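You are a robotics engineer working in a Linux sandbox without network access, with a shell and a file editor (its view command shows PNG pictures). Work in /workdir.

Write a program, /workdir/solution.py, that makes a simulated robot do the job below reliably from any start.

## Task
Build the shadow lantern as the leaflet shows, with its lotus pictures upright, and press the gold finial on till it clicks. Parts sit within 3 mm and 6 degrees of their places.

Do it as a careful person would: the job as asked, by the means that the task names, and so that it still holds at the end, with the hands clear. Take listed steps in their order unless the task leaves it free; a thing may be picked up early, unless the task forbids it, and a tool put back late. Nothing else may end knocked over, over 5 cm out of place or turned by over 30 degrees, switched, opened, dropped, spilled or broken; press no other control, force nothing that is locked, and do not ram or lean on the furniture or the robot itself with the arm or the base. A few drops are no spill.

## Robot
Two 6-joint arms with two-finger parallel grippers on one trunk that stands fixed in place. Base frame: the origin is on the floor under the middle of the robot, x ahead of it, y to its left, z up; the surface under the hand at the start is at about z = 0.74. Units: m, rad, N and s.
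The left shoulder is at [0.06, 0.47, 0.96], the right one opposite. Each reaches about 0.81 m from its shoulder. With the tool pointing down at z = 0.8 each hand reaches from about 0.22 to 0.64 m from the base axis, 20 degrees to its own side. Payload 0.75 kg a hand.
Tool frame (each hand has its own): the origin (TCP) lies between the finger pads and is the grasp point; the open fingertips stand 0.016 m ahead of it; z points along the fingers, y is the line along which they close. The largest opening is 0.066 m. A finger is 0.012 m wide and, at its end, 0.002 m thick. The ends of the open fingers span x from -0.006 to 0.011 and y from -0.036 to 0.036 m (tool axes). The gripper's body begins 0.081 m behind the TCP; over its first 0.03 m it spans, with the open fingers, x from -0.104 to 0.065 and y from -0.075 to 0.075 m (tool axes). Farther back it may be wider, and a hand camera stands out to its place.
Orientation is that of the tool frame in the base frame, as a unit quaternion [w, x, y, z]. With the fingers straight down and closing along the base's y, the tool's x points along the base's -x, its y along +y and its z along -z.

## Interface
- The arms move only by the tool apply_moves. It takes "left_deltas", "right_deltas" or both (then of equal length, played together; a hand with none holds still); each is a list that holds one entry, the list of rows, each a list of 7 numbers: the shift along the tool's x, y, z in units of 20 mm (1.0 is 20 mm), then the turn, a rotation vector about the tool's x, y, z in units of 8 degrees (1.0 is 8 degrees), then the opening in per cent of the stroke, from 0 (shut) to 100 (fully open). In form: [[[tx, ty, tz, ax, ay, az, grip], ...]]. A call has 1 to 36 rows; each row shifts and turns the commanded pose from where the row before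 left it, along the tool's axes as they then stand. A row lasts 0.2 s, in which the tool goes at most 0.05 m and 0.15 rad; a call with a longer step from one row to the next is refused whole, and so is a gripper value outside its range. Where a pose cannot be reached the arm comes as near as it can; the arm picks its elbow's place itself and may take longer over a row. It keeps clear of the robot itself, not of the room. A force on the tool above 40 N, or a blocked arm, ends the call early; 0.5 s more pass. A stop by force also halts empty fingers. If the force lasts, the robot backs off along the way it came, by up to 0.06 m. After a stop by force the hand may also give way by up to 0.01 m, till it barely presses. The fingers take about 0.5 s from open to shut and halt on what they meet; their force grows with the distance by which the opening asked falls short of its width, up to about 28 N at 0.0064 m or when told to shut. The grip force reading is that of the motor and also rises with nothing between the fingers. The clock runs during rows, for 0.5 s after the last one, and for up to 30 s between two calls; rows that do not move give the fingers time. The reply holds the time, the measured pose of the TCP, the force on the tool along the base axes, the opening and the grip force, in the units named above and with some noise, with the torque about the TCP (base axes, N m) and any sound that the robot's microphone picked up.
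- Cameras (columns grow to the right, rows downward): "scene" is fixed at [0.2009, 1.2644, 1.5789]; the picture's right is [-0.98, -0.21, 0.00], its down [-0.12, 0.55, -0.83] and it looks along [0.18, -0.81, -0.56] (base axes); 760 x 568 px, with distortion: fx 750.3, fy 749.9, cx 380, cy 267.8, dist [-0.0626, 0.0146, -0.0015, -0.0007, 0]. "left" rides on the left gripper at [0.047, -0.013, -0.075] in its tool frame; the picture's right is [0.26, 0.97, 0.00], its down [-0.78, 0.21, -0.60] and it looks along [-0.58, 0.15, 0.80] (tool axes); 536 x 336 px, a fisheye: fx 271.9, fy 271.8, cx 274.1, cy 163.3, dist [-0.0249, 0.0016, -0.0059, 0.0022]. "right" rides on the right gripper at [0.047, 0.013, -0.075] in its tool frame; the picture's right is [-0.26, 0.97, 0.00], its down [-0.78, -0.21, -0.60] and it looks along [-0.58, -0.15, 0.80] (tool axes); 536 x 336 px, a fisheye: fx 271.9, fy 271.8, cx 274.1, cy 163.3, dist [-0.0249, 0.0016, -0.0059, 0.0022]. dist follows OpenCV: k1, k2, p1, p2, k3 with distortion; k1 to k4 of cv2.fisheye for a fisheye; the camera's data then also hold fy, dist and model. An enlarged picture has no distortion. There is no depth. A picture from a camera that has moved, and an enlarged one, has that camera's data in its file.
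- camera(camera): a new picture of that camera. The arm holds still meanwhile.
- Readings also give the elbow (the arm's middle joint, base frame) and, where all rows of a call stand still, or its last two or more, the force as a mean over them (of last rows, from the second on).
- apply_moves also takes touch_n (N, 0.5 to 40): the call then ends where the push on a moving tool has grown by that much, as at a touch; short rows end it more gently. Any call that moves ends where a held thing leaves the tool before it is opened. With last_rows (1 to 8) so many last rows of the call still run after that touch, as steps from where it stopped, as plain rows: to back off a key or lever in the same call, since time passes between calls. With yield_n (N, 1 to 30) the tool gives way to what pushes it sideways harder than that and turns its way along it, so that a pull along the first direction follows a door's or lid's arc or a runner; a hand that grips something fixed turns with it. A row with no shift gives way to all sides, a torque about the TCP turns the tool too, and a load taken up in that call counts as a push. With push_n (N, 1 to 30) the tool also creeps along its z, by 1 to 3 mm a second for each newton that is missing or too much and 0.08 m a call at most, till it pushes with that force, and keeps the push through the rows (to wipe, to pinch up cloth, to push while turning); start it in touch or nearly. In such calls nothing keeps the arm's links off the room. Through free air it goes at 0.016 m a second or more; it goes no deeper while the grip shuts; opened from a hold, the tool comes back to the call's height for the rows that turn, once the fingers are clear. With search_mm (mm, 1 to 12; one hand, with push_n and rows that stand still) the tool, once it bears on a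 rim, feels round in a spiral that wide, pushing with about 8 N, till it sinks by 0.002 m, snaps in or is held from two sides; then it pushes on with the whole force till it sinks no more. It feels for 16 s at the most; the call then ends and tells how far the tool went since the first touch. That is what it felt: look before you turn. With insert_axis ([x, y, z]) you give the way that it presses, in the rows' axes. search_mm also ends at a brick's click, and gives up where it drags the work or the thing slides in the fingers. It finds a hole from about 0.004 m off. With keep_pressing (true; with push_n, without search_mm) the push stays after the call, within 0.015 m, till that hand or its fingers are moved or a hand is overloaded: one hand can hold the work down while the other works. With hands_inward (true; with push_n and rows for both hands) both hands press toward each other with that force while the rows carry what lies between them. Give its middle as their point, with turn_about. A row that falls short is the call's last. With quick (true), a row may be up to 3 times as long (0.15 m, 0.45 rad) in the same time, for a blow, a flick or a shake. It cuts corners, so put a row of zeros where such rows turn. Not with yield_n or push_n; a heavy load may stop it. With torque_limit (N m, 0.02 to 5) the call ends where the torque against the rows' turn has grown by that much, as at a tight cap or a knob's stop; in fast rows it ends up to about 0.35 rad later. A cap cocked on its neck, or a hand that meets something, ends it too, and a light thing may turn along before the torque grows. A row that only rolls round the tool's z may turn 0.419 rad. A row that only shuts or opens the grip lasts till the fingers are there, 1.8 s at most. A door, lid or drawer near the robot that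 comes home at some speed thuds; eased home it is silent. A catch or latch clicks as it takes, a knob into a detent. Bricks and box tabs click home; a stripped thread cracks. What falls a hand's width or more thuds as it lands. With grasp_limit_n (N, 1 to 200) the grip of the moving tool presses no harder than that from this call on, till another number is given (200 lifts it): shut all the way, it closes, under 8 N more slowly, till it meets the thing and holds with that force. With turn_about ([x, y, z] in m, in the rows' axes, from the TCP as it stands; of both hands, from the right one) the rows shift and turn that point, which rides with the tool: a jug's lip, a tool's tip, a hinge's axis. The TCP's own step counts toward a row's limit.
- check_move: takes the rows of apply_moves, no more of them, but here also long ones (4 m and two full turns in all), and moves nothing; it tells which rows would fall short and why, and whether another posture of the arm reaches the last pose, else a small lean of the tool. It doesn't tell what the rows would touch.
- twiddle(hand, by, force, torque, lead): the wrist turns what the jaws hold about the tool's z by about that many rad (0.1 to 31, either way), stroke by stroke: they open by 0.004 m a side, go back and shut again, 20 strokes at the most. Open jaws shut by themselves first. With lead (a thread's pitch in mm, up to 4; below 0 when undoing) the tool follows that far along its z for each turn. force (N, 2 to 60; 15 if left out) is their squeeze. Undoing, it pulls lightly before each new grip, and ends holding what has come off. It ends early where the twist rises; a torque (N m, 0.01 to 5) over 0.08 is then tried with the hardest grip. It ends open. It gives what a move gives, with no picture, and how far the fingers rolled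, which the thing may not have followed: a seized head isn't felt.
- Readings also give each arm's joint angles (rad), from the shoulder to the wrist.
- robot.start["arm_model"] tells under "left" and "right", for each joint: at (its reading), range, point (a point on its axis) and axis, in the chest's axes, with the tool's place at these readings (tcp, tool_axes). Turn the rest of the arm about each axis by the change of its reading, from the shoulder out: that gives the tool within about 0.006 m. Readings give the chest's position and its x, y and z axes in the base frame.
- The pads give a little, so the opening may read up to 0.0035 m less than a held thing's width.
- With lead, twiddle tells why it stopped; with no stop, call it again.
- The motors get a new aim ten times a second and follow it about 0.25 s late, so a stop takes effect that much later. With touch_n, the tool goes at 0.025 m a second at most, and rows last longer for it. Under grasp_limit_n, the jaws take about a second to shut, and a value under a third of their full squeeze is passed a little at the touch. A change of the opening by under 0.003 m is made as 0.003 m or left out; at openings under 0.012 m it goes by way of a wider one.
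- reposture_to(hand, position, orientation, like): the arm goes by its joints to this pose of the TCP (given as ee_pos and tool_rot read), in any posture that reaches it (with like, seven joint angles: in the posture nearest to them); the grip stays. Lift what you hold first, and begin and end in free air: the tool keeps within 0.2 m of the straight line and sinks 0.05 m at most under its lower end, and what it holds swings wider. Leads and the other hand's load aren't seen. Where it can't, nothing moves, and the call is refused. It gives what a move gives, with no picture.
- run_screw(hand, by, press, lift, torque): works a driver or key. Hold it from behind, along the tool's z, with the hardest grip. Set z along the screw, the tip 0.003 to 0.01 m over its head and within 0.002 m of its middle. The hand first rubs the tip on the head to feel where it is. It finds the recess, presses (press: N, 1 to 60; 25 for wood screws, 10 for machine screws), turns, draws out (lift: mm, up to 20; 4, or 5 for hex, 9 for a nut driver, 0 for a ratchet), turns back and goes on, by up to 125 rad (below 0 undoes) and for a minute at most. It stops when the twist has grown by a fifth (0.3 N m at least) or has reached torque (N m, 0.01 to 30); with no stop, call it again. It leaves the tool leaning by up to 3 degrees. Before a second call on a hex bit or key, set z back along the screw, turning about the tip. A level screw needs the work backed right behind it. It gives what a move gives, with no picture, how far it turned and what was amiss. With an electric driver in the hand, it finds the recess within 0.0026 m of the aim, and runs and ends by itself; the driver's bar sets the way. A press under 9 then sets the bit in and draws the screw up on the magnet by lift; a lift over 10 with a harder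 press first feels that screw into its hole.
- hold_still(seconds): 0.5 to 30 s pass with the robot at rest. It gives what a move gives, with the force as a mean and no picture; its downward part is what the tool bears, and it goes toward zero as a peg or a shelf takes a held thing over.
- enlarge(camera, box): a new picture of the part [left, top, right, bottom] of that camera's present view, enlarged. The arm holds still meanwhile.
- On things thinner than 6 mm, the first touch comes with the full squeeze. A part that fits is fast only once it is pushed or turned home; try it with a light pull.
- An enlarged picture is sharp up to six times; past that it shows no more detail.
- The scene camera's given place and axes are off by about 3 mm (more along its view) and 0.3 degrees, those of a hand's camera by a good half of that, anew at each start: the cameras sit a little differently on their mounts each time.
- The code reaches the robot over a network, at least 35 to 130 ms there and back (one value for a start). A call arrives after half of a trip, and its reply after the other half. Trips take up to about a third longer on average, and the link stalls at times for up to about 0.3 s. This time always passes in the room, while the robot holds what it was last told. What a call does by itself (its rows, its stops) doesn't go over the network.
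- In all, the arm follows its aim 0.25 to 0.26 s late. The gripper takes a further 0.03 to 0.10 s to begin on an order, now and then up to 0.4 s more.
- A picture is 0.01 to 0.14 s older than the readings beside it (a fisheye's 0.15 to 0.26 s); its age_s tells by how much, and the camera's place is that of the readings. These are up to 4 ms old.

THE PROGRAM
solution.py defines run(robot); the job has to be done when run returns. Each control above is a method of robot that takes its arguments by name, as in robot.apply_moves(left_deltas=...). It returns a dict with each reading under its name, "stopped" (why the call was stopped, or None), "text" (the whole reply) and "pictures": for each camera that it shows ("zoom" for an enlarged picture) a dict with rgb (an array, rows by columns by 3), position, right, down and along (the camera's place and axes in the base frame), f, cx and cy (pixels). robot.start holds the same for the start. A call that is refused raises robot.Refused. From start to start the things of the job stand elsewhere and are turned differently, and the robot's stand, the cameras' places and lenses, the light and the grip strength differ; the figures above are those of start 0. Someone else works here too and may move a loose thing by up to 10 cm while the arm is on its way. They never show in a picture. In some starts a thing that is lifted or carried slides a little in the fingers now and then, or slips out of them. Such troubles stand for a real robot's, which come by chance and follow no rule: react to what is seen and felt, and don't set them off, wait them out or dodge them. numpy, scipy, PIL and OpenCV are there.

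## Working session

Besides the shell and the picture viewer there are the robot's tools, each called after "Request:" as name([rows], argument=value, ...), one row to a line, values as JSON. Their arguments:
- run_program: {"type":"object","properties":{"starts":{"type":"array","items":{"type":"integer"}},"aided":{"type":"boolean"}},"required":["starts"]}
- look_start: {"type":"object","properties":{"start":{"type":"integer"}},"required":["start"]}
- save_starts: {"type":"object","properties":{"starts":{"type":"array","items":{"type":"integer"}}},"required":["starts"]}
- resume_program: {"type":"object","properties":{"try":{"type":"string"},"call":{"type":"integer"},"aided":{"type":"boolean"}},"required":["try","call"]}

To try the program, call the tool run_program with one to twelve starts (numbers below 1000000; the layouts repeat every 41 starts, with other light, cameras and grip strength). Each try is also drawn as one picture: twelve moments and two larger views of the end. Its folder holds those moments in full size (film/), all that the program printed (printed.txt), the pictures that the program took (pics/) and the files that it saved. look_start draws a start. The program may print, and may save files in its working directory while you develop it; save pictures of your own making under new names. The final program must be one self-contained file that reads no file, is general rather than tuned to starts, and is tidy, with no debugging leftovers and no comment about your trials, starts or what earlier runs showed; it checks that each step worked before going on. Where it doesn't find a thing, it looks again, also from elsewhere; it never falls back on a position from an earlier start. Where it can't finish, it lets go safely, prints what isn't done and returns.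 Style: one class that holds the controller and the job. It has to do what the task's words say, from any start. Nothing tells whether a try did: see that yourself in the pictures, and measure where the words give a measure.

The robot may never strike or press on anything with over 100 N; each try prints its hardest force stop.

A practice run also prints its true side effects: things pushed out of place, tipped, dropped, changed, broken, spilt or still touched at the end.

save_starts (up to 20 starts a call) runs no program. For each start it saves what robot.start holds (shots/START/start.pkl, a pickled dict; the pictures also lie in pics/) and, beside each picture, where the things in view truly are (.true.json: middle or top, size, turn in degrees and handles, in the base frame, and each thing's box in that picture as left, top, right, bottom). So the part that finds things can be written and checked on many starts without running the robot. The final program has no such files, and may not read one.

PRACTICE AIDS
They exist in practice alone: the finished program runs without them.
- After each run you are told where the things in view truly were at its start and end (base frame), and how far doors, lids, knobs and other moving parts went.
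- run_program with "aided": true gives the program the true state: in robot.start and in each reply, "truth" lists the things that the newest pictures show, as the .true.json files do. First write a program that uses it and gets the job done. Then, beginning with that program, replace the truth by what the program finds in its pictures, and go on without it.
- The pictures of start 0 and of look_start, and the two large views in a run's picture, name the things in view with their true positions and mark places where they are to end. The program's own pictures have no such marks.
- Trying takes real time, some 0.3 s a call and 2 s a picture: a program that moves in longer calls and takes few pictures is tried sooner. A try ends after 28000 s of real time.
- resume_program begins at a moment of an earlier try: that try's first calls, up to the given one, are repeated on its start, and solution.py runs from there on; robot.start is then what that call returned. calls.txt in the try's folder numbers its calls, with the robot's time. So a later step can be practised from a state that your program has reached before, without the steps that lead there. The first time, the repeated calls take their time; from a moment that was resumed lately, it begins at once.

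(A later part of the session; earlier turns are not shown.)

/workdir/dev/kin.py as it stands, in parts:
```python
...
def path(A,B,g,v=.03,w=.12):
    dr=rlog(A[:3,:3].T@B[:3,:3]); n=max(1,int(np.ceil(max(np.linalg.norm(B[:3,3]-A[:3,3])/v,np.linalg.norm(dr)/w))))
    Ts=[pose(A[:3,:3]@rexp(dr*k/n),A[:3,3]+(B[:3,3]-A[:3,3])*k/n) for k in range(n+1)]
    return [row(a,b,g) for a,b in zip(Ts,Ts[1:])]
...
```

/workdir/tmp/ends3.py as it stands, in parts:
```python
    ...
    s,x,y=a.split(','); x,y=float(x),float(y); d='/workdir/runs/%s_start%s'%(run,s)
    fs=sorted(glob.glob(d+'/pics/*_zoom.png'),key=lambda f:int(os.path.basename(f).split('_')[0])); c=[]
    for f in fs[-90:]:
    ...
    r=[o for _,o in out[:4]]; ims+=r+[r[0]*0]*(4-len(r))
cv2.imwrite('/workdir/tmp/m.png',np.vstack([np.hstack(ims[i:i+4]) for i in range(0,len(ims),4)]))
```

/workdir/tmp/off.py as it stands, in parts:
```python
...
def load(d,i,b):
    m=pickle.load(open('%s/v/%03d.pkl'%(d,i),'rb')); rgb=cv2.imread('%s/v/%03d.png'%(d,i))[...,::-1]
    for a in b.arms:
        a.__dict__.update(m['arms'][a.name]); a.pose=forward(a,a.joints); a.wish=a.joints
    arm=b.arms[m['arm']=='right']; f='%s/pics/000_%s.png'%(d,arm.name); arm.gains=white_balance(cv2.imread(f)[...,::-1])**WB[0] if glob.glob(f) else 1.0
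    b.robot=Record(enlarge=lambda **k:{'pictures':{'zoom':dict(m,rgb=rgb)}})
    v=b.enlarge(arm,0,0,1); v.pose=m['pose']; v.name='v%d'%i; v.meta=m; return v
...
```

View /workdir/runs/058_start998/film.png

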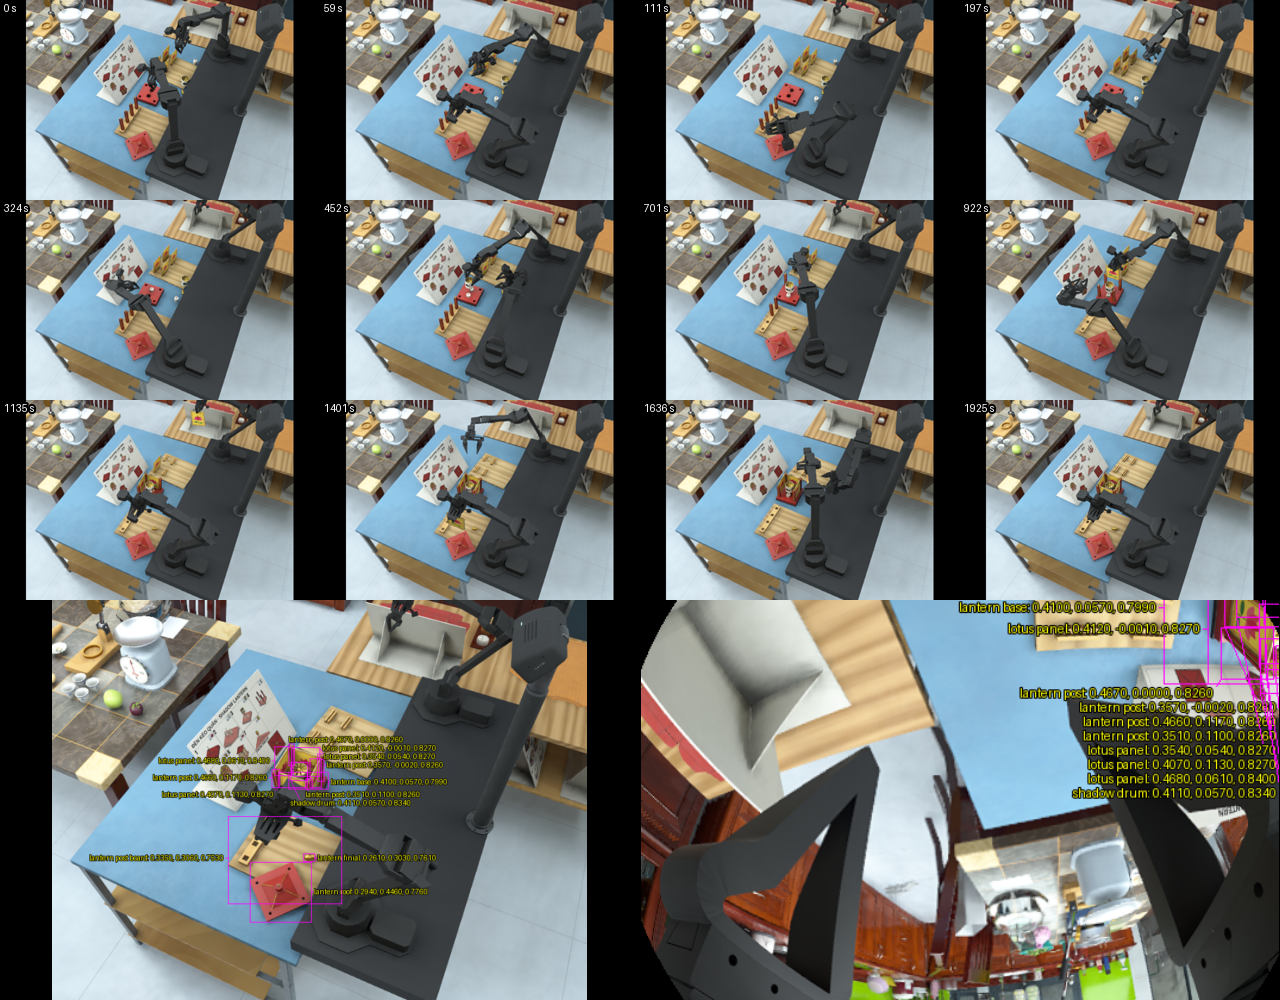

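```bash
cd /workdir; cat dev/hooks.py; cat tmp/solution_hooks.py; ls runs/058_start998/pics | wc -l; ls runs/058_start998/pics | sort -n | grep png | tail -130 | tr '\n' ' '
```

```text
"""Development logging, wrapped round lantern.py without changing it."""
import functools, pickle, time, traceback, os
import numpy as np, cv2
import lantern as L
from lantern import world
np.set_printoptions(precision=1,suppress=True,linewidth=220)
LOG=open('log.txt' if '/runs/' in os.getcwd() else '/workdir/tmp/log.txt','a',buffering=1); T0=time.time(); DEPTH=[0]; STATE={'calls':0,'views':0,'robot_s':0}
def log(*a): print('%5.0f #%-3d'%(time.time()-T0,STATE['calls'])+' '*DEPTH[0],*a,file=LOG)
def brief(x):
    if isinstance(x,L.Record): return getattr(x,'name','rec')
    if isinstance(x,np.ndarray):
        if x.shape==(4,4): return 'T%s'%np.round(x[:3,3]*1e3,1)
        return str(np.round(x,2).tolist()) if x.size<=6 else 'a%s'%(x.shape,)
    if isinstance(x,(list,tuple)): return '['+','.join(map(brief,x))+']' if len(x)<5 else 'list%d'%len(x)
    if isinstance(x,dict): return 'dict'
    if isinstance(x,float): return '%.3g'%x
    return str(x)[:40]
def wrap(name,after=None,enter=False):
    f=getattr(L.LanternBuilder,name,None)
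    if f is None: return
    @functools.wraps(f)
    def g(self,*a,**k):
        t=time.process_time()
        if enter: log('>',name,*map(brief,a))
        DEPTH[0]+=1
        try: r=f(self,*a,**k)
        except Exception as e:
            DEPTH[0]-=1; log('!',name,type(e).__name__,e); raise
        DEPTH[0]-=1
        extra=after(self,r,*a,**k) if after else ''
        if extra is not None: log(name,*([] if enter else map(brief,a[:2])),'->',brief(r),extra,'cpu %.1f'%(time.process_time()-t) if time.process_time()-t>.5 else '')
        return r
    setattr(L.LanternBuilder,name,g)
SEEN={}
KNOWN=__import__('re').compile(r'(clock|(left|right)_[\w ]+|(left|right) joints allow.*|chest \w+|stops so far): ')
def watch(truth):
    for t in truth:
        if t['name']=='lantern base' or 'board' in t['name'] or 'leaflet' in t['name']:
            c=np.array(t['centre']); p=SEEN.setdefault(t['name'],(c,t['yaw']))
            if np.abs(c-p[0]).max()>.0035 or abs(t['yaw']-p[1])>2.5: log('MOVED',t['name'],(c-p[0])*1e3,t['yaw']-p[1]); SEEN[t['name']]=(c,t['yaw'])
class Spy:
    def __init__(s,robot): s.robot=robot; s.start=robot.start; s.Refused=robot.Refused; s.truth=robot.start.get('truth')
    def __getattr__(s,n):
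        def f(**k):
            t=time.time(); r=getattr(s.robot,n)(**k); STATE['calls']+=1; STATE['robot_s']+=time.time()-t
            s.clock=r.get('clock',getattr(s,'clock',0))
            if r.get('truth'): s.truth=r['truth']; watch(r['truth'])
            if n=='enlarge': s.picture=r['pictures']['zoom']; s.box=k['box']
            odd=[l for l in r['text'].split('\n') if not KNOWN.match(l)]
            if n not in('enlarge','camera') and (odd or r['stopped']): log('TEXT',n,r['stopped'],' | '.join(odd)[:600])
            return r
        return f
def light(t): return (t.name,L.world(t),None if t.parent is None else t.parent.name)
def after_snap(self,v,arm,*a):
    i=STATE['views']; STATE['views']+=1; v.name='v%d'%i; p=self.robot.picture
    os.makedirs('v',exist_ok=True); cv2.imwrite('v/%03d.png'%i,p['rgb'][...,::-1])
    pickle.dump(dict(f=p['f'],cx=p['cx'],cy=p['cy'],pose=v.pose,arm=arm.name,call=STATE['calls'],truth=self.robot.truth,things=[light(t) for t in self.things],
        arms={a.name:dict(joints=a.joints,width=a.width,offsets=a.offsets,mount=a.mount,footing=a.footing) for a in self.arms}),open('v/%03d.pkl'%i,'wb'))
    return 'f %.0f'%p['f']
def after_follow(self,r,arm,path,*a,**k):
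    MOVES.append((arm.name,arm.aim,arm.joints-arm.offsets,arm.rising,arm.offsets,np.array(path)[-6:],arm.load and arm.load.name,np.array(self.reply[arm.name+'_contact_force'])))
    e=L.difference(arm.pose,L.forward(arm,arm.wish))*1e3
    return 'dq %s e %s w %.1f F %s'%((arm.joints-arm.wish)*1e3*(2*arm.rising-1),e[:3],arm.width*1e3,np.array(self.reply[arm.name+'_contact_force']))+' '+''.join('-+'[i] for i in arm.rising)
MOVES=[]
def after_adjust(self,r,s):
    pickle.dump((s,[a.given.mount for a in self.arms],self.base.pose,self.robot.start.get('truth')),open('sight.pkl','wb'))
    return 'base %s yaw %.1f '%(self.base.pose[:3,3]*1e3,np.degrees(np.arctan2(*self.base.pose[[1,0],0])))+' '.join('%s %s %s'%(a.offsets*1e3,L.difference(a.mount,a.given.mount)*1e3,L.difference(a.footing,a.given.footing)*1e3) for a in self.arms)
def after_calibrate(self,r):
    b=[t for t in self.robot.truth or [] if t['name']=='lantern base']
    save(self)
    return 'TRUE %s'%[(t['centre'],t['yaw']) for t in b]
wrap('enlarge',after_snap); wrap('follow',after_follow); wrap('adjust',after_adjust); wrap('calibrate',after_calibrate,True)
wrap('synchronise',lambda s,r,a:'aim-read %s'%((a.aim-a.joints+a.offsets)*1e3))
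wrap('route',lambda s,r,*a,**k:None if r and len(r)==1 else '')
for n in('vantage','locate'): wrap(n)
wrap('overview',lambda s,r:'',True)
def pose_text(T): return '%s ax%s%s'%(np.round(T[:3,3]*1e3,1),np.round(np.degrees(T[:2,2]),1),' DOWN' if T[2,2]<-.3 else '')
def true_text(self,part):
    c=L.middle(part); ts=[t for t in self.robot.truth or [] if part.name[:-2] in t['name'] and 'board' not in t['name']]
    if not ts: return ''
    t=min(ts,key=lambda t:L.length(t['centre']-c)); return 'mine-true %s tilt %d'%((c-t['centre'])*1e3,t['tilt'])
def seated_text(self,part):
    T=self.robot.truth or []; b=[t for t in T if t['name']=='lantern base']; c=L.middle(part); ts=[t for t in T if part.name[:-2] in t['name'] and 'board' not in t['name']]
    if not b or not ts: return ''
    t=min(ts,key=lambda t:L.length(t['centre']-c)); return 'TRUEREL%s'%((np.array(t['centre'])-[*b[0]['centre'][:2],.74])@L.turn(2,np.radians(b[0]['yaw']))[:3,:3]*1e3)
def overlay(v,things,scene):
    im=v.image[...,::-1].copy()
    for e in L.matches([v],things,scene,L.MM):
        ok=(e.weights>.3)&(np.abs(e.offsets)<np.maximum(1,.4*L.MM*e.scale))
        for p,o,t in zip(e.pixels,ok,e.telling): cv2.circle(im,tuple(np.round(p*8).astype(int).tolist()),8,((0,255,0) if o else (255,0,255)) if t else ((255,255,0) if o else (128,0,128)),-1,cv2.LINE_AA,3)
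    return im
_agree=L.agreement
def agreement(views,things,scene):
    if not views: return _agree(views,things,scene)
    r=_agree(views,things,scene); who=__import__('sys')._getframe(1).f_code.co_name
    if who not in('locate','find_board'): log(' agree',things[0].name,'%.2f'%r,[v.name for v in views])
    if who!='find_board':
        os.makedirs('o',exist_ok=True); key=(views[-1].name,things[0].name,who)
        if r>BEST.get(key,-1):
            BEST[key]=r; cv2.imwrite('o/%s_%s_%s.jpg'%(views[-1].name,things[0].name.replace(' ',''),who),np.hstack([overlay(v,things,scene) for v in views[:4]]))
    return r
BEST={}; L.agreement=agreement
def way_text(s,w,*a): return 'cost %.1f %s %s tool z %s'%(w.cost,w.arm.name,'hand' if w.seat is None else w.seat.name,np.round(w.tool[:3,2],2).tolist())
wrap('plan',way_text)
wrap('examine',lambda s,r,part,*a:pose_text(world(part))+' '+true_text(s,part))
wrap('relocate',lambda s,r,t:pose_text(t.pose)+' yaw %.1f'%np.degrees(np.arctan2(*t.pose[[1,0],0]))); wrap('gather_sightings')
wrap('find_board',lambda s,r,v,k,*a:str([(t.name,pose_text(t.pose)) for t in s.things if t.name==k+' board'])); wrap('find_leaflet',lambda s,r,*a:s.things[-1].name+pose_text(s.things[-1].pose)); wrap('still_there'); wrap('lower'); wrap('will_be_hemmed_in'); wrap('is_screened'); wrap('pick_options',lambda s,r,*a:'%d holds %s'%(len(r.holds),r.costs.min((1,2))) if r.costs.min()>2 or len(r.holds)>100 else None)
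wrap('grip',lambda s,r,arm,part:'w %.1f '%(arm.width*1e3)+pose_text(part.pose))
wrap('release',lambda s,r,arm:'w %.1f '%(arm.width*1e3))
def after_sight(s,r,arm,seat,*a):
    t='inhand '+pose_text(arm.load.pose)
    if seat: t+=' rel '+pose_text(L.inverse(L.world(seat))@L.world(arm.load))+' base '+pose_text(s.base.pose)[:20]+' yaw %.2f'%np.degrees(np.arctan2(*s.base.pose[[1,0],0]))
    return t+' '+true_text(s,arm.load)
wrap('sight_load',after_sight)
wrap('wiggle',lambda s,r,arm:'push %.1f'%arm.push); wrap('settle',lambda s,r,arm,tool,tol,point=np.zeros(3),*a:'miss %s'%((L.apply(arm.pose,point)-L.apply(tool,point)).mean(0)*1e3))
wrap('check_seat',lambda s,r,part,seat:'%s %s'%(seated_text(s,part),true_text(s,part)))
for n in('pick','place','hand_over','press','recover','draw_board','put_aside','search'): wrap(n,lambda *a:None,True)
wrap('take_stock',lambda s,r:save(s) or '',True); wrap('install',lambda s,r,seat:save(s) or '',True)
wrap('inspect_posts',lambda *a:'',True)
_start=int(os.getcwd().split('start')[-1].split('_')[0]) if '/runs/' in os.getcwd() else 0
DROPS={2:['tea light 1','post 2'],3:['drum 1','finial 1'],4:['roof 1','post 4'],5:['panel 2'],6:['roof 1']}.get(_start//41,[])
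_follow=L.LanternBuilder.follow
def follow(self,arm,path,*a,**k):
    if arm.load and arm.load.name in DROPS and len(path)>6 and __import__('sys')._getframe(1).f_code.co_name=='travel':
        DROPS.remove(arm.load.name); n=np.random.default_rng(_start+len(DROPS)).integers(1,len(path))
        if _start//41==6: n=max(1,int(len(path)*(0.12+0.07*(_start%12))))
        _follow(self,arm,path[:n],0); log('DROP',arm.load.name,n,len(path),L.middle(arm.load)*1e3)
        self.robot.apply_moves(**{arm.name+'_deltas':[[[0]*6+[100]]*4+[[0]*6+[0]]*4]}); path=path[n:n+1]
    return _follow(self,arm,path,*a,**k)
L.LanternBuilder.follow=follow
_print=print
L.print=lambda *a:(log('PRINT',*a),_print(*a))
def run(robot,job=None):
    if TUMBLES: job=tumble_job
    import glob
    spy=Spy(robot); clock=robot.start['clock']; go=job or L.LanternBuilder.run
    if clock>0:
        f=min(sorted(glob.glob('/workdir/runs/*_start%s/ck/*_*.pkl'%os.getcwd().split('start')[-1]))[::-1],key=lambda f:abs(float(f.split('_')[-1][:-4])-clock)); log('clock',clock); b=restore(f,spy); log('resumed',f); go=job or resumed
    else: b=L.LanternBuilder(spy)
    try: go(b)
    except Exception: log(traceback.format_exc()); print(traceback.format_exc()[-300:])
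    pickle.dump(MOVES,open('moves.pkl','wb'))
    log('END',STATE,'cpu %.0f'%time.process_time(),'rss',__import__('resource').getrusage(0).ru_maxrss//1000)
def resumed(b):
    if any(p not in b.things and p.pose is None for p in b.parts): b.take_stock()
    b.build()
    b.withdraw()

# checkpoints
def shared():
    m={}
    for k,v in vars(L).items():
        if isinstance(v,L.Record): m[k]=v
        elif isinstance(v,list) and v and isinstance(v[0],L.Record): m.update({'%s/%d'%(k,i):x for i,x in enumerate(v)})
        elif k=='KINDS': m.update({'K/'+n:x for n,x in v.items()})
    return m
def save(b,label=''):
    ids={id(v):k for k,v in shared().items()}
    class P(pickle.Pickler):
        def persistent_id(s,o): return ids.get(id(o))
    os.makedirs('ck',exist_ok=True)
    d={k:v for k,v in vars(b).items() if k not in('robot','reply')}; d['reply']={k:v for k,v in b.reply.items() if k!='pictures'}
    P(open('ck/%d_%.1f.pkl'%(STATE['calls'],b.robot.clock),'wb')).dump((d,dict(STATE),b.robot.truth)); log('CHECKPOINT',label)
def restore(f,robot):
    m=shared()
    class U(pickle.Unpickler):
        def persistent_load(s,k): return m[k]
    d,st,tr=U(open(f,'rb')).load(); b=L.LanternBuilder.__new__(L.LanternBuilder); b.__dict__.update(d); b.robot=robot
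    b.attempts=[]; b.reply=robot.start; b.note(robot.start)
    for a in b.arms: b.synchronise(a)
    STATE.update(st); robot.truth=tr
    return b

# forced tumbles (starts with start//41 in 7,8): the part is let go tilted, then has to be recovered
class Enough(Exception): pass
TUMBLES={'drum 1':3,'roof 1':3} if _start//41==7 else {'roof 1':4} if _start//41==8 else {}
HOMES={}
_place=L.LanternBuilder.place
def place(self,arm,way):
    part=arm.load
    if way.seat.parent is None or part.name not in TUMBLES: return _place(self,arm,way)
    log('READY',part.name,TUMBLES[part.name])
    if not TUMBLES[part.name]:
        if part.name=='roof 1': raise Enough()
        return _place(self,arm,way)
    TUMBLES[part.name]-=1; rng=np.random.default_rng([_start,TUMBLES[part.name]]); c=HOMES[part.name]; e=self.base.pose[:2,3]; roof=part.name=='roof 1'
    self.park(self.other(arm)); keep,self.keep_out=self.keep_out,[]
    for _ in range(3000):
        x,y=c+rng.uniform(0,1)*(e-c)+rng.normal(0,.04,2); tilt=rng.uniform(88,115) if roof else rng.uniform(100,150)
        P=L.shift(x,y,rng.uniform(.85,.9))@L.turn(2,rng.uniform(0,7))@L.turn(0,np.radians(tilt))@L.turn(2,rng.integers(4)*np.pi/2 if roof else rng.uniform(0,7))
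        q=L.solve(arm,P@L.inverse(part.pose))
        if not np.isfinite(L.strain(q)) or x<.27: continue
        low=L.shift(z=.79-P[2,3])@P
        if L.clearance(part.shape,low[None],[t for t in self.things if t is not part and t.shape is not L.BOARD],.05)[0]<.03: continue
        if self.room(arm,q[None])[0]>.02 and self.travel(arm,q,2): break
    self.keep_out=keep; log('DROP',part.name,L.middle(part)*1e3,'tilt %.0f'%tilt)
    self.robot.apply_moves(**{arm.name+'_deltas':[[[0]*6+[100]]*5+[[0]*6+[0]]*12]})
    self.follow(arm,[],pause=2)
    raise RuntimeError('it was not dropped')
L.LanternBuilder.place=place
wrap('recover',lambda s,r:save(s,'recovered') or None)
_turn=L.turn_over_if_wrong
def turn_over(views,part,scene):
    if part.kind.signs:
        pv=L.shift(*part.shape.solids[0].centre); over=pv@L.turn(0,np.pi)@L.inverse(pv)
        log(' sign',part.name,[[round(float(L.evidence(v,part,world(part,v)@c,scene)),2) for v in views] for c in(np.eye(4),over)],[v.name for v in views])
    r=_turn(views,part,scene)
    if r: log(' TURNED',part.name)
    return r
L.turn_over_if_wrong=turn_over
def tumble_job(b):
    try:
        if not b.things:
            for a in b.arms: b.synchronise(a)
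            b.calibrate(); b.take_stock()
        for seat in b.seats[2],b.seats[-2]:
            part=[p for p in b.parts if p.kind is seat.kind][0]; HOMES[part.name]=L.middle(part)[:2]
            if part.name not in TUMBLES or seat.part: continue
            for k in range(2):
                before=TUMBLES[part.name]
                try: b.install(seat); break
                except LookupError as e:
                    L.print('GAVE UP',e)
                    if TUMBLES[part.name]==before or before-TUMBLES[part.name]==1: break
            if any(a.load for a in b.arms): b.withdraw()
    except Enough: L.print('ENOUGH')
    b.withdraw()
import sys; sys.path.insert(0,'/workdir/dev')
import hooks
def run(robot): hooks.run(robot)
502
413_zoom.png 425_zoom.png 427_zoom.png 428_zoom.png 437_zoom.png 438_zoom.png 442_zoom.png 443_zoom.png 446_zoom.png 448_zoom.png 453_zoom.png 465_zoom.png 467_zoom.png 468_zoom.png 476_zoom.png 477_zoom.png 489_zoom.png 490_zoom.png 494_zoom.png 495_zoom.png 499_zoom.png 501_zoom.png 504_zoom.png 506_zoom.png 508_zoom.png 512_zoom.png 523_zoom.png 525_zoom.png 526_zoom.png 535_zoom.png 536_zoom.png 543_zoom.png 544_zoom.png 548_zoom.png 549_zoom.png 553_zoom.png 555_zoom.png 559_zoom.png 571_zoom.png 574_zoom.png 575_zoom.png 582_zoom.png 584_zoom.png 590_zoom.png 592_zoom.png 593_zoom.png 600_zoom.png 602_zoom.png 607_zoom.png 610_zoom.png 611_zoom.png 618_zoom.png 620_zoom.png 625_zoom.png 628_zoom.png 629_zoom.png 638_zoom.png 639_zoom.png 650_zoom.png 651_zoom.png 655_zoom.png 656_zoom.png 660_zoom.png 662_zoom.png 666_zoom.png 679_zoom.png 682_zoom.png 683_zoom.png 700_zoom.png 702_zoom.png 703_zoom.png 711_zoom.png 713_zoom.png 718_zoom.png 720_zoom.png 721_zoom.png 728_zoom.png 730_zoom.png 735_zoom.png 737_zoom.png 738_zoom.png 746_zoom.png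 748_zoom.png 753_zoom.png 755_zoom.png 756_zoom.png 763_zoom.png 765_zoom.png 770_zoom.png 772_zoom.png 773_zoom.png 781_zoom.png 783_zoom.png 788_zoom.png 790_zoom.png 791_zoom.png 798_zoom.png 800_zoom.png 804_zoom.png 805_zoom.png 813_zoom.png 815_zoom.png 819_zoom.png 822_zoom.png 823_zoom.png 840_zoom.png 842_zoom.png 843_zoom.png 856_zoom.png 857_zoom.png 865_zoom.png 866_zoom.png 870_zoom.png 871_zoom.png 874_zoom.png 876_zoom.png 878_zoom.png 880_zoom.png 883_zoom.png 887_zoom.png 899_zoom.png 901_zoom.png 902_zoom.png 909_zoom.png 911_zoom.png 913_zoom.png 915_zoom.png 920_zoom.png 922_zoom.png 923_zoom.png 
```

```bash
cd /workdir; cat > tmp/up.py <<'E'
import sys,glob,json,cv2,numpy as np,os
d='/workdir/runs/'+sys.argv[1]; cols=int(sys.argv[2]); S=int(sys.argv[3]); ims=[]
ids=[]
allp=sorted(int(os.path.basename(f).split('_')[0]) for f in glob.glob(d+'/pics/*_zoom.png'))
for a in sys.argv[4:]:
    lo,hi=(a.split('-')*2)[:2]; ids+=[i for i in allp if int(lo)<=i<=int(hi)]
for i in ids:
    f=d+'/pics/%03d_zoom.png'%i; m=json.load(open(f[:-3]+'json')); im=cv2.imread(f); h,w=im.shape[:2]
    M=cv2.getRotationMatrix2D((w/2,h/2),np.degrees(np.arctan2(m['right'][2],-m['down'][2])),S/max(h,w)); M[:,2]+=[S/2-w/2,S/2-h/2]
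    o=cv2.warpAffine(cv2.GaussianBlur(im,(0,0),.4*max(h,w)/S),M,(S,S)); cv2.putText(o,str(i),(5,20),0,.6,(0,255,0),2); ims.append(o)
ims+=[ims[0]*0]*(-len(ims)%cols)
cv2.imwrite('/workdir/tmp/m.png',np.vstack([np.hstack(ims[i:i+cols]) for i in range(0,len(ims),cols)]))
E
python3 tmp/up.py 058_start998 8 220 465-740
```

```text
(no output)
```

View /workdir/tmp/m.png

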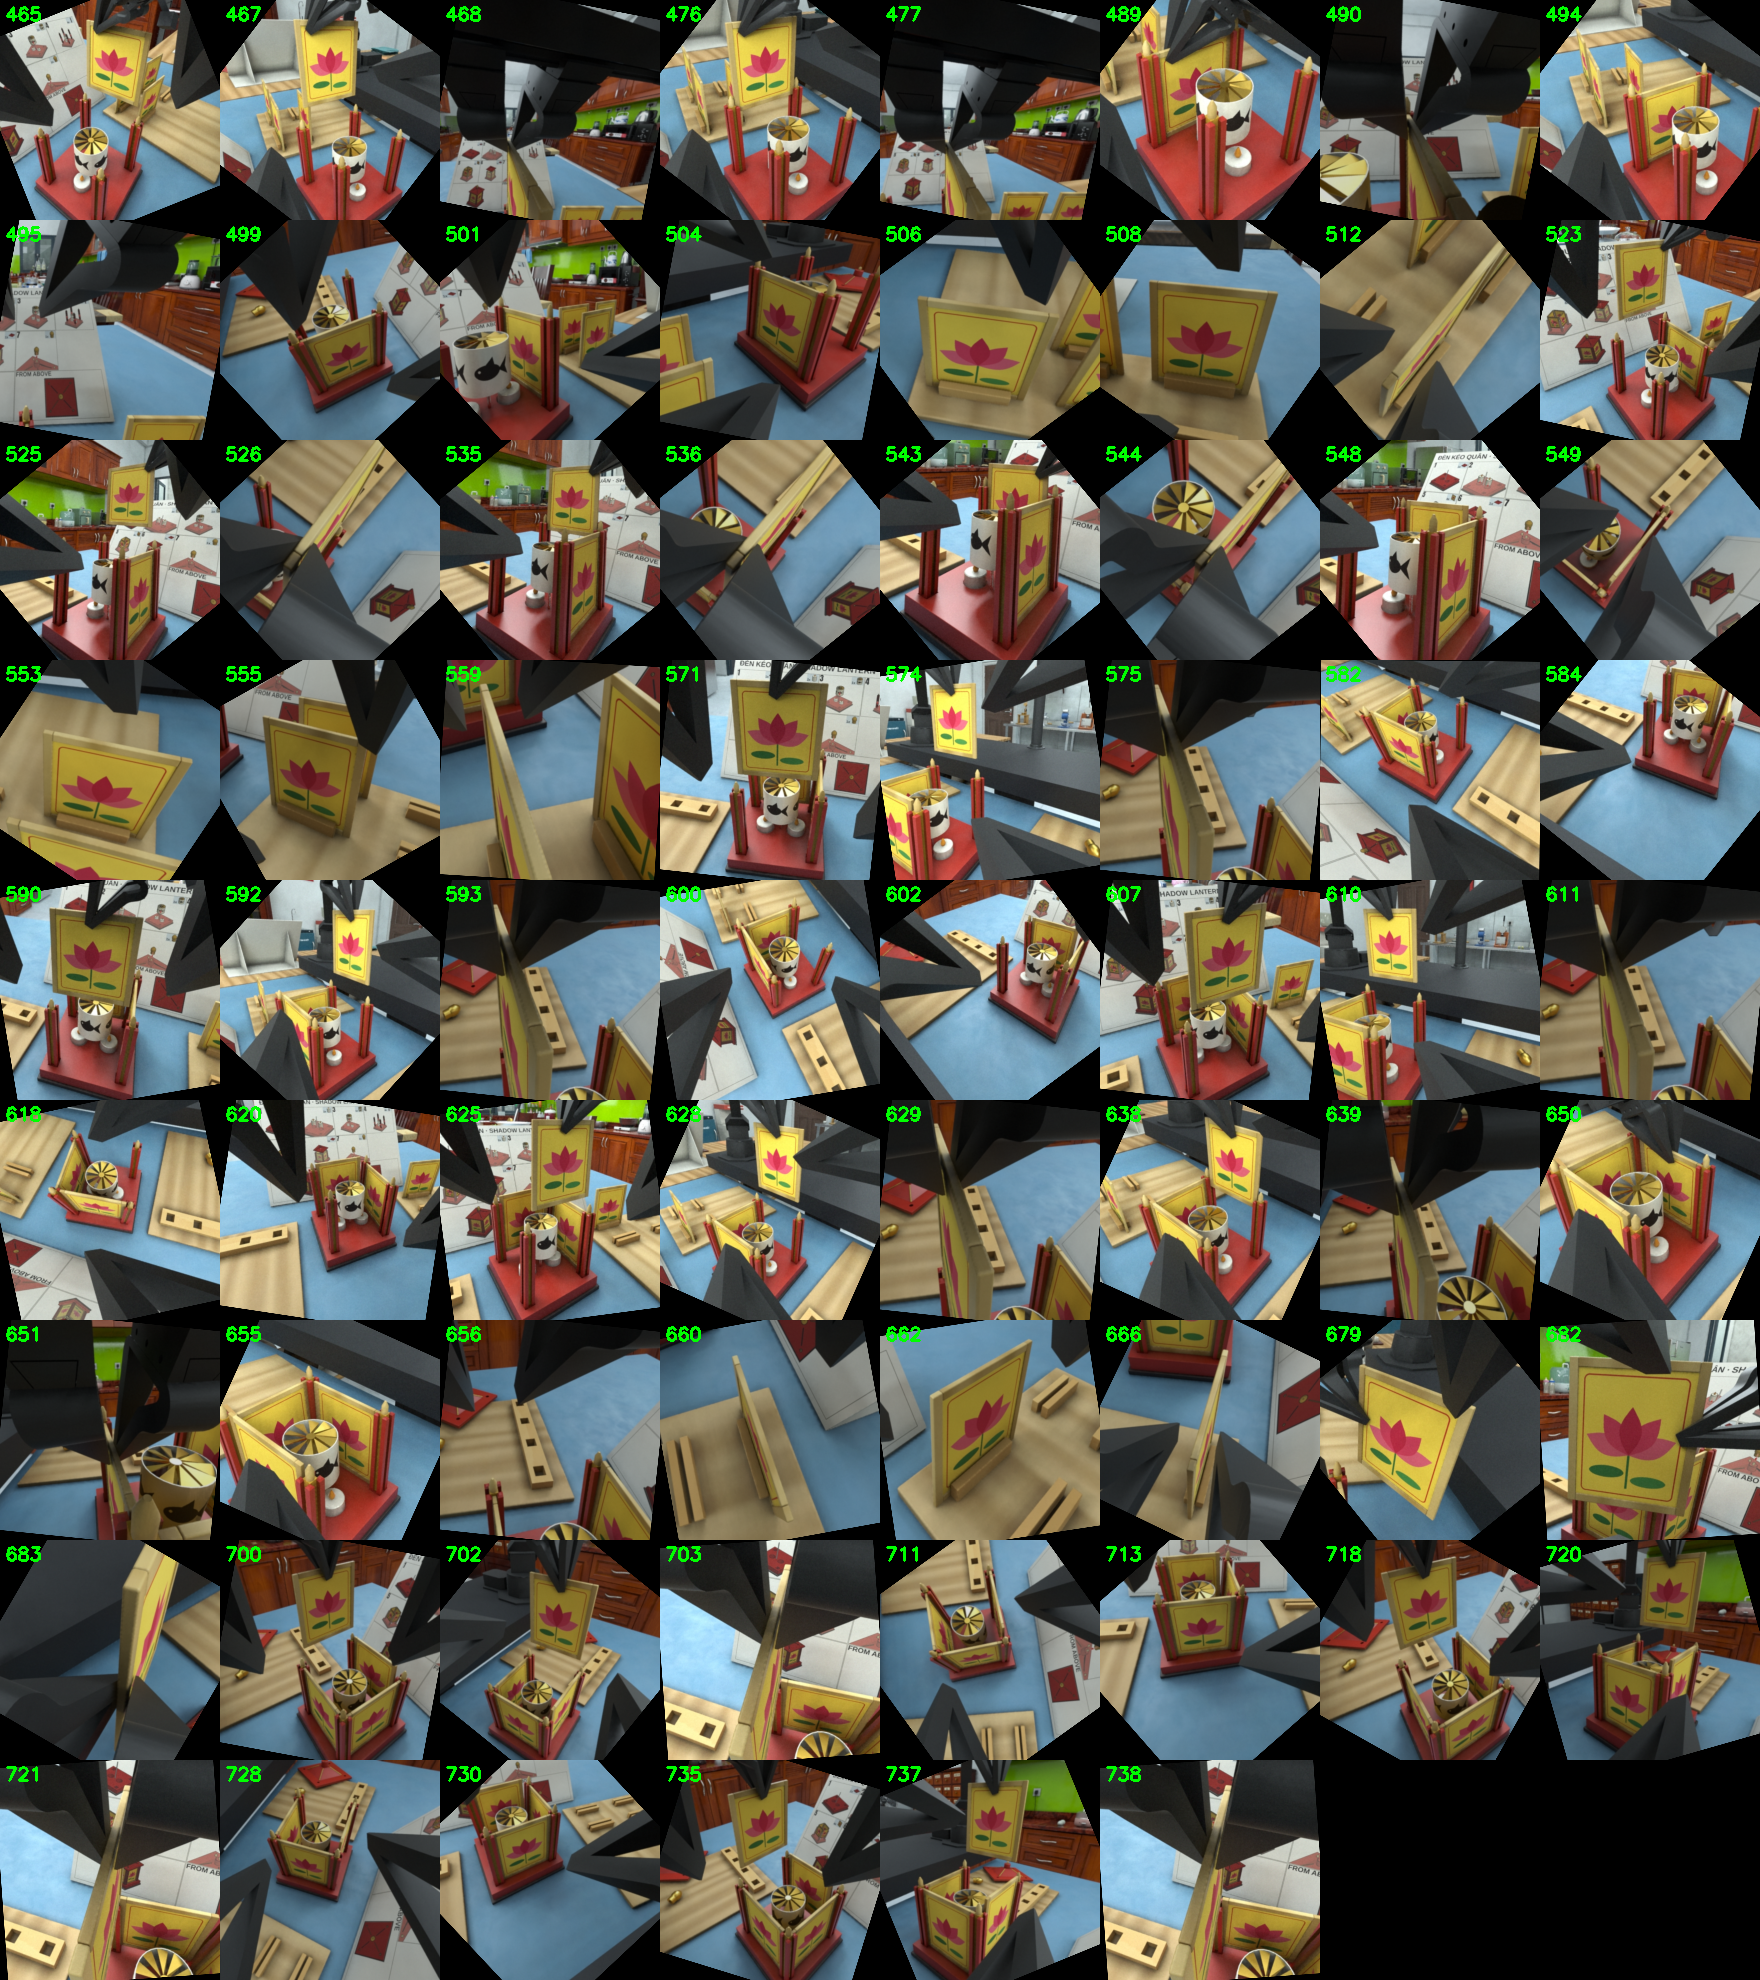

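```bash
cd /workdir; python3 tmp/up.py 058_start998 4 480 526 535 536 543 544 548 549 582 618 655 711 728; sed -n 495,525p runs/058_start998/calls.txt | tr '\n' ';'
```

```text
495 1048.1 s apply_moves;496 1050.4 s apply_moves;497 1050.5 s enlarge;498 1050.6 s enlarge;499 1056.9 s apply_moves;500 1058.0 s apply_moves;501 1060.9 s apply_moves;502 1061.0 s enlarge;503 1068.3 s apply_moves;504 1068.3 s enlarge;505 1071.7 s apply_moves;506 1072.8 s apply_moves;507 1074.8 s apply_moves;508 1074.9 s enlarge;509 1077.3 s apply_moves;510 1078.3 s apply_moves;511 1080.7 s apply_moves;512 1081.8 s apply_moves;513 1082.8 s apply_moves;514 1084.4 s apply_moves;515 1086.0 s apply_moves;516 1089.5 s apply_moves;517 1090.6 s apply_moves;518 1096.2 s apply_moves;519 1096.3 s enlarge;520 1108.8 s apply_moves;521 1110.1 s apply_moves;522 1110.2 s enlarge;523 1110.3 s enlarge;524 1113.3 s apply_moves;525 1114.3 s apply_moves;
```

View /workdir/tmp/m.png

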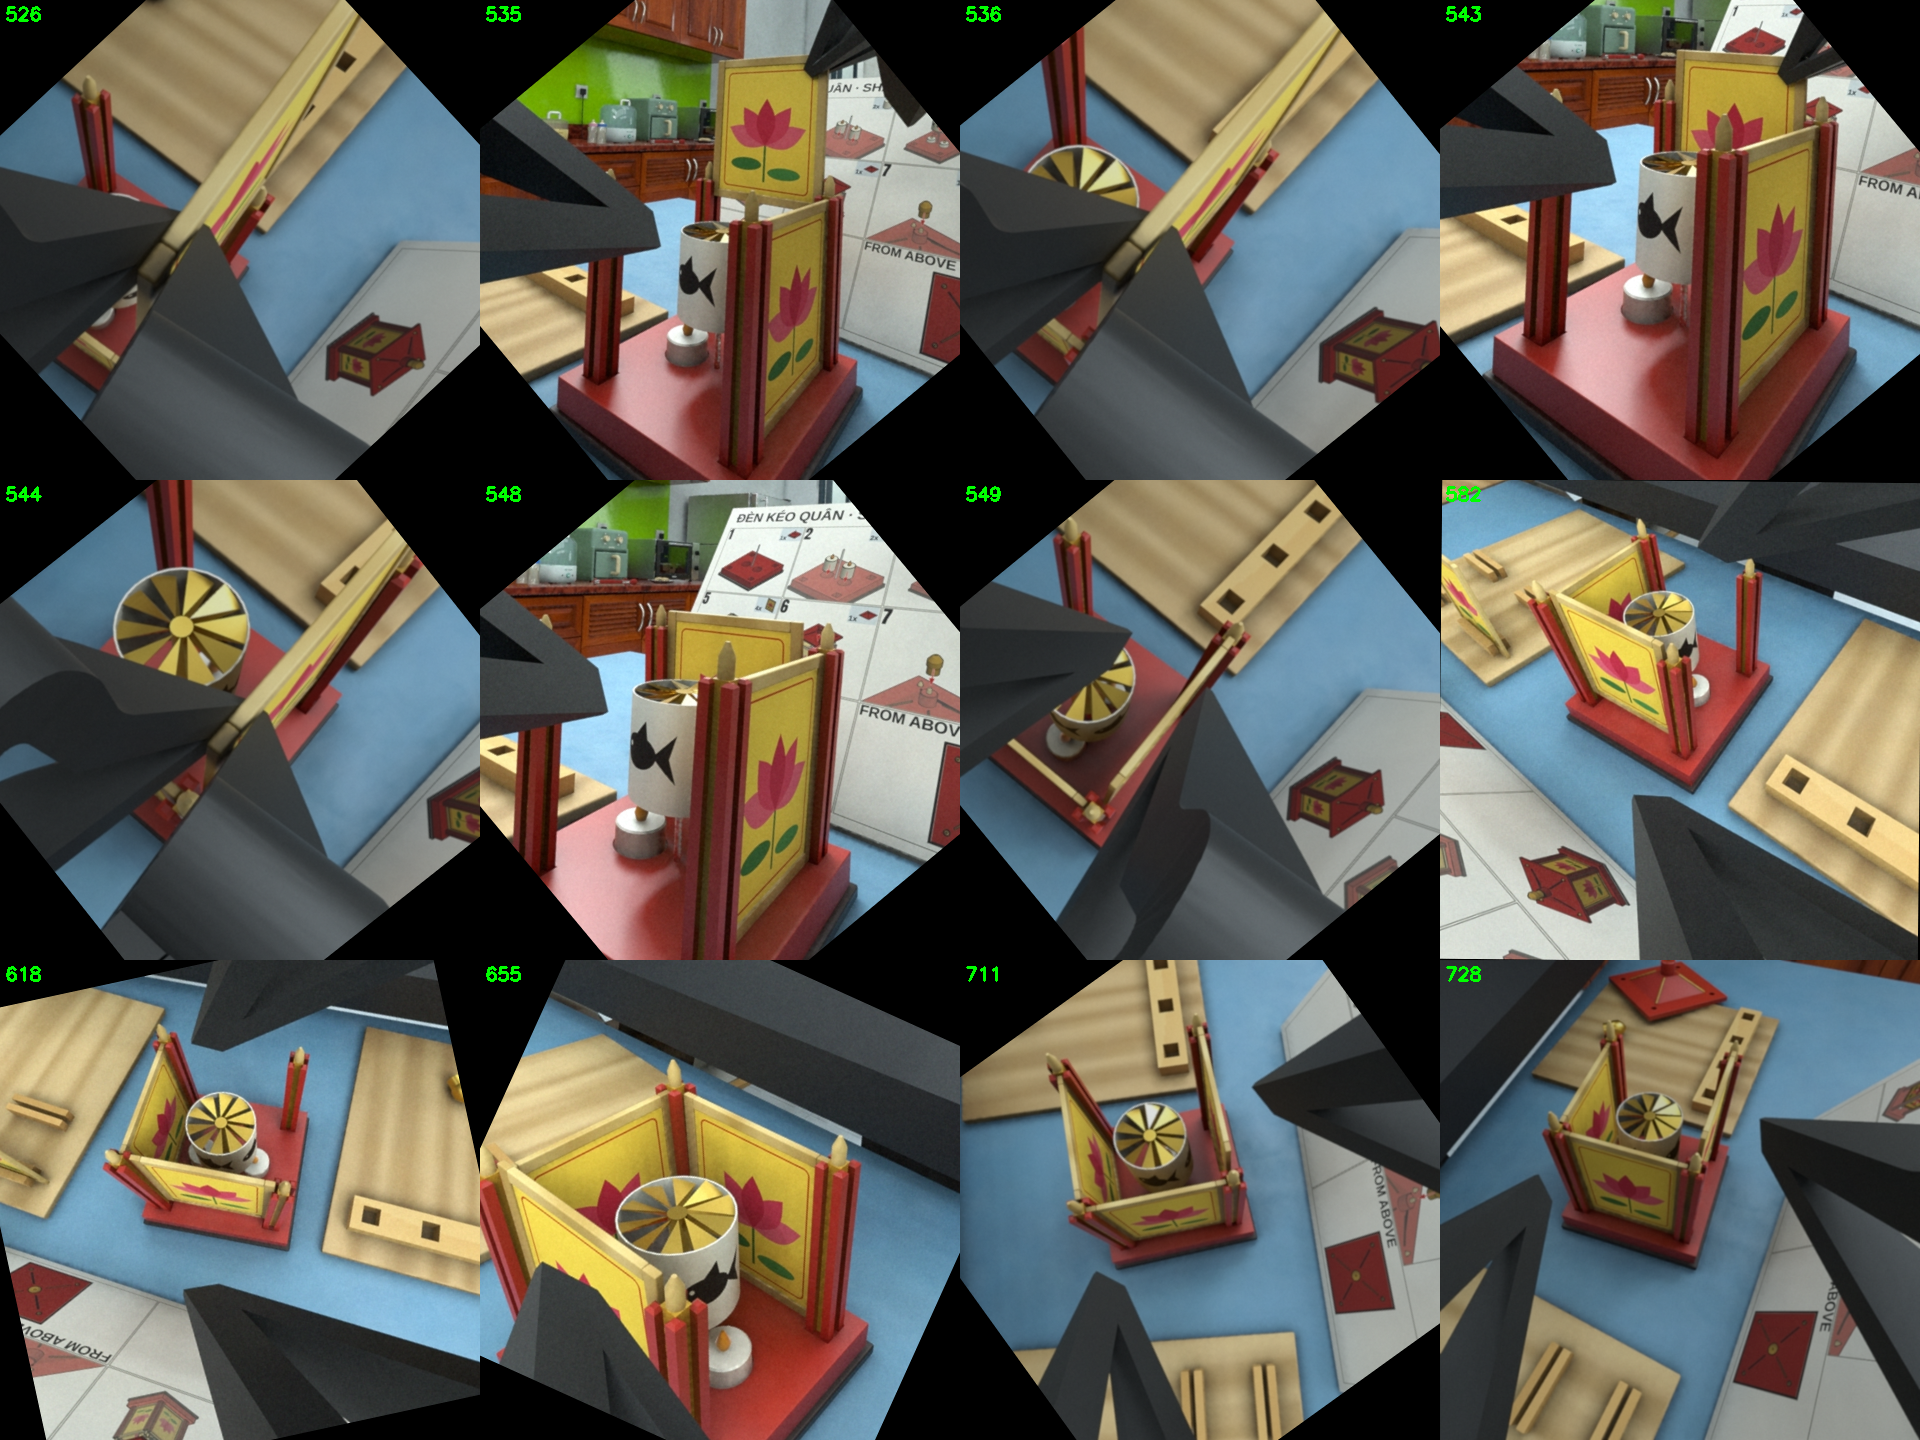

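```bash
cd /workdir; grep -n "^POST\b\|^PANEL\b\|^POST =\|^PANEL =" -A7 dev/lantern.py | head -50; grep -n "^KINDS" -B62 -A24 dev/lantern.py | sed -n 1,100p | cut -d- -f2- | cut -c1-125
```

```text
175:POST = model(solid(square((13.3, 0), (16, 1.4), (16, 138.6), (13.3, 140)), RED),
176-             solid(lathe((3.65, 140), (3.65, 149), (1.2, 155), sides=12), WOOD))
177:PANEL = model(solid(block(100.5, 3.6, 0, 118.3), WOOD),
178-              marks=[[(side * x, side * 1.8, z) for x, z in ((43.2, 7), (-43.2, 7), (-43.2, 111.3), (43.2, 111.3))]
179-                     for side in (-1, 1)])
180-ROOF = model(solid(block(148, 148, 0, 6), RED), solid(square((92, 6), (26, 30)), RED),
181-             solid(lathe((11.5, 30), (11.5, 44)), RED),
182-             solid(lathe((3.6, 44), (3.6, 52), (2.6, 53), sides=12), WOOD),
183-             holes=[circle(4.8, z, *xy, 12)[::order] for xy in CORNERS for z, order in ((6, 1), (0, -1))])
184-FINIAL = model(solid(lathe((9, 0), (9, 10.4), sides=20), GOLD),


def refined(holds):
    """Some holds on a round part together with others that lie between them or are shallower."""
    return np.vstack([turn(Z, swivel * DEGREE) @ holds @ turn(Y, tilt * DEGREE) @ shift(z=-depth * MM)
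                      for swivel, tilt, depth in product((0, 7.5), (0, 7.5), (0, 2.5))])


def brim_grasps():
    """Holds on the brim of the roof, from all sides that leave the palm clear of it."""
    square_on = grasps(3, (62, 3, 90, 90), roll=90)
    holds = np.vstack([shift(y=y * MM) @ square_on @ turn(Y, slant * DEGREE)
                       for y, slant in product((-45, 0, 45), range(-60, 61, 15))])
    return holds[clearance(model(*PALM), holds, [body("roof", ROOF)]) > 0.01]


def span(kind, hold):
    """How thick a part is between the fingers, in whole millimetres."""
    return kind.axial if abs(hold[Z, Y]) > 0.9 else kind.thickness


def opening(thickness, slack):
    """The width, in whole millimetres, that leaves some slack on either side of a part."""
    return min(thickness + 2 * slack, OPEN)


def clear_of(tools, height):
    """How far the tool has to rise from each pose for its fingers to be above a height."""
    return height - apply(tools, fingers(0, 0).corners)[..., Z].min(-1)


def above(tool, height):
    """The pose at a height above the tool's, on a way that stays in the plane between its fingers."""
    slant = tool[..., Z, Y]
    way = [height * ((axis == Z) - slant * tool[..., axis, Y]) / np.maximum(1 - slant ** 2, 0.1) for axis in (X, Y, Z)]
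    return shift(*way) @ tool


def headroom(tools, shape, pose, mouth=0.0):
    """How far above each pose of the tool it is free to travel, both with and without the part at its pose."""
    heights = apply(pose, shape.corners)[:, Z]
    return np.maximum(clear_of(tools, max(heights.max(), LAYER)), max(LAYER - heights.min(), mouth)) + 0.022


def make_seat(name, parent, x, y, z, yaw, mouth):
    """The place of a part on its parent; mouth is how far above it the two first meet."""
    return Record(name=name, kind=KINDS[name], shape=KINDS[name].shape, parent=parent, mouth=mouth * MM, part=None,
                  ready=True, pose=shift(x * MM, y * MM, z * MM) @ turn(Z, yaw * DEGREE))


def make_kind(shape, thickness, symmetry, holds, cues, rests, **traits):
    """A kind of part. It looks the same after each of so many turns (symmetry), a cue is the colour, height and size
    of a patch that gives it away, and rests are the ways it may lie. Of its traits, makeshifts are holds for tight
    spots, axial is its thickness if gripped along its axis, drops are the heights above its seat at which it may be
    let go, squeeze is the hardest grip that it bears, and signs are coloured rings that mark its top."""
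    traits = dict(makeshifts=(), axial=0, drops=(0,), squeeze=200, slender=False, signs=()) | traits
    return Record(shape=shape, thickness=thickness, turns=turns(symmetry), grasps=holds, cues=cues, stances=rests,
                  **traits)


LIGHT_GRASPS = grasps(10, (0, 25, 0, 135))
FINIAL_GRASPS = grasps(10, (0, 19.5, 0, 135))
789:KINDS = {
    "tea light": make_kind(LIGHT, 30, 24, LIGHT_GRASPS, [(WHITE, 0.025, 0.022)], stances((0, 70, 90)),
                           makeshifts=[refined(LIGHT_GRASPS)], drops=(3, 7, 11)),
    "drum": make_kind(DRUM, 58, 24, grasps(4, (0, 42, 0, 75)), [(GOLD, 0.06, 0.045), (WHITE, 0.04, 0.045)],
                      stances((0, 10, 17, 90)), squeeze=6, signs=[(WOOD, circle(18.5, 56, sides=48) * MM)],
                      makeshifts=[grasps(4, (0, 28, 90, 90), (0, 14, 105, 180)),
                                  refined(grasps(4, (0, 42, 0, 90), (0, 28, 45, 135), (0, 14, 90, 180)))]),
    "post": make_kind(POST, 16, 4, grasps(3, (0, 128, 0, 75), (0, 108, 30, 90), (0, 70, 60, 90)),
                      [(RED, 0.015, 0.014)], stances([90], step=8), slender=True),
    "panel": make_kind(PANEL, 4, 2, grasps(4, *[(x, 114, 0, 60) for x in (-25, 0, 25)], (44, 112, 30, 90),
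                                           (47, 70, 60, 90)),
                       [(GOLD, 0.008, 0.08)], stances([90], step=8), drops=(0, 12, 24, 40), slender=True),
    "roof": make_kind(ROOF, 23, 4, grasps(9, (0, 39, 0, 45), swivels=range(0, 90, 15)), [(RED, 0.025, 0.12)],
                      stances([0], 90, 6) + stances((115, 147), step=8), makeshifts=[brim_grasps()], axial=6,
                      signs=[(WOOD, circle(1, 51) * MM), (RED, circle(9, 44) * MM)]),
    "finial": make_kind(FINIAL, 22, 24, FINIAL_GRASPS, [(GOLD, 0.015, 0.016)], stances((0, 90, 110)), axial=34,
                        makeshifts=[refined(FINIAL_GRASPS), refined(grasps(10, (0, 17, 90, 90), roll=90))]),
}
MEETINGS = (shift(*np.array(list(product((0.3, 0.38, 0.46), np.arange(-0.2, 0.3, 0.1), (0.86, 0.94)))).T)[:, None]
            @ turns(24)).reshape(-1, 4, 4)


class LanternBuilder:
    """Controls both arms and builds the lantern."""
```

```bash
cd /workdir; python3 - <<'E'
import glob,os
d='runs/058_start998'
z=sorted(int(os.path.basename(f).split('_')[0]) for f in glob.glob(d+'/pics/*_zoom.png'))
c=[l.split() for l in open(d+'/calls.txt') if 'enlarge' in l]
print(len(z),len(c)); print([(a,b[0],b[1]) for a,b in zip(z,c) if 500<a<560 or a>860])
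E
grep -n "def lower" -A32 dev/lantern.py | cut -d- -f2-
```

```text
248 248
[(501, '452', '963.5'), (504, '454', '971.2'), (506, '456', '974.8'), (508, '458', '982.6'), (512, '462', '992.3'), (523, '473', '1011.7'), (525, '475', '1016.5'), (526, '476', '1016.6'), (535, '484', '1031.4'), (536, '485', '1031.5'), (543, '492', '1043.9'), (544, '493', '1044.0'), (548, '497', '1050.5'), (549, '498', '1050.6'), (553, '502', '1061.0'), (555, '504', '1068.3'), (559, '508', '1074.9'), (865, '804', '1774.0'), (866, '805', '1774.1'), (870, '809', '1780.9'), (871, '810', '1781.0'), (874, '813', '1790.0'), (876, '815', '1798.2'), (878, '817', '1804.4'), (880, '819', '1808.0'), (883, '821', '1815.0'), (887, '825', '1824.4'), (899, '837', '1844.0'), (901, '839', '1850.6'), (902, '840', '1850.7'), (909, '847', '1863.8'), (911, '849', '1867.9'), (913, '851', '1873.6'), (915, '853', '1877.9'), (920, '858', '1894.5'), (922, '860', '1900.8'), (923, '861', '1900.9')]
1007:    def lower(self, arm, tool, step):
        """Lowers the tool to a pose step by step, wiggling where the load is held up; tells whether it got there."""
        free, wiggles = arm.push, 0
        for _ in range(40):
            height, held_up = arm.pose[Z, 3] - tool[Z, 3], arm.push > free + 3
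            if height < (3 if held_up else 1.5) * MM or (held_up and wiggles):
                break
            if held_up:
                self.wiggle(arm)
            else:
                self.learn(arm, 0.4 * (not wiggles))
                self.glide(arm, shift(z=max(height - step, -MM)) @ tool, 0.004, pause=3)
            wiggles = int(held_up)
        return height < 3 * MM

    def open_fingers(self, arm, width):
        """Sets the fingers to a width in millimetres."""
        arm.grip = 100 * width / OPEN
        for _ in range(4):
            if abs(arm.width / MM - width) > 2.5:
                self.follow(arm, [], pause=2)

    def grip(self, arm, part):
        """Shuts the fingers on a part and makes it the arm's load."""
        arm.grip = 0
        for _ in range(4):
            before = arm.width
            self.follow(arm, [], pause=2, grasp_limit_n=part.kind.squeeze)
            if abs(arm.width - before) < 0.7 * MM:
                break
        thickness = span(part.kind, inverse(world(part)) @ arm.pose)
        if not thickness / 2 < arm.width / MM < thickness + 3:
            self.open_fingers(arm, opening(thickness, 8))
```

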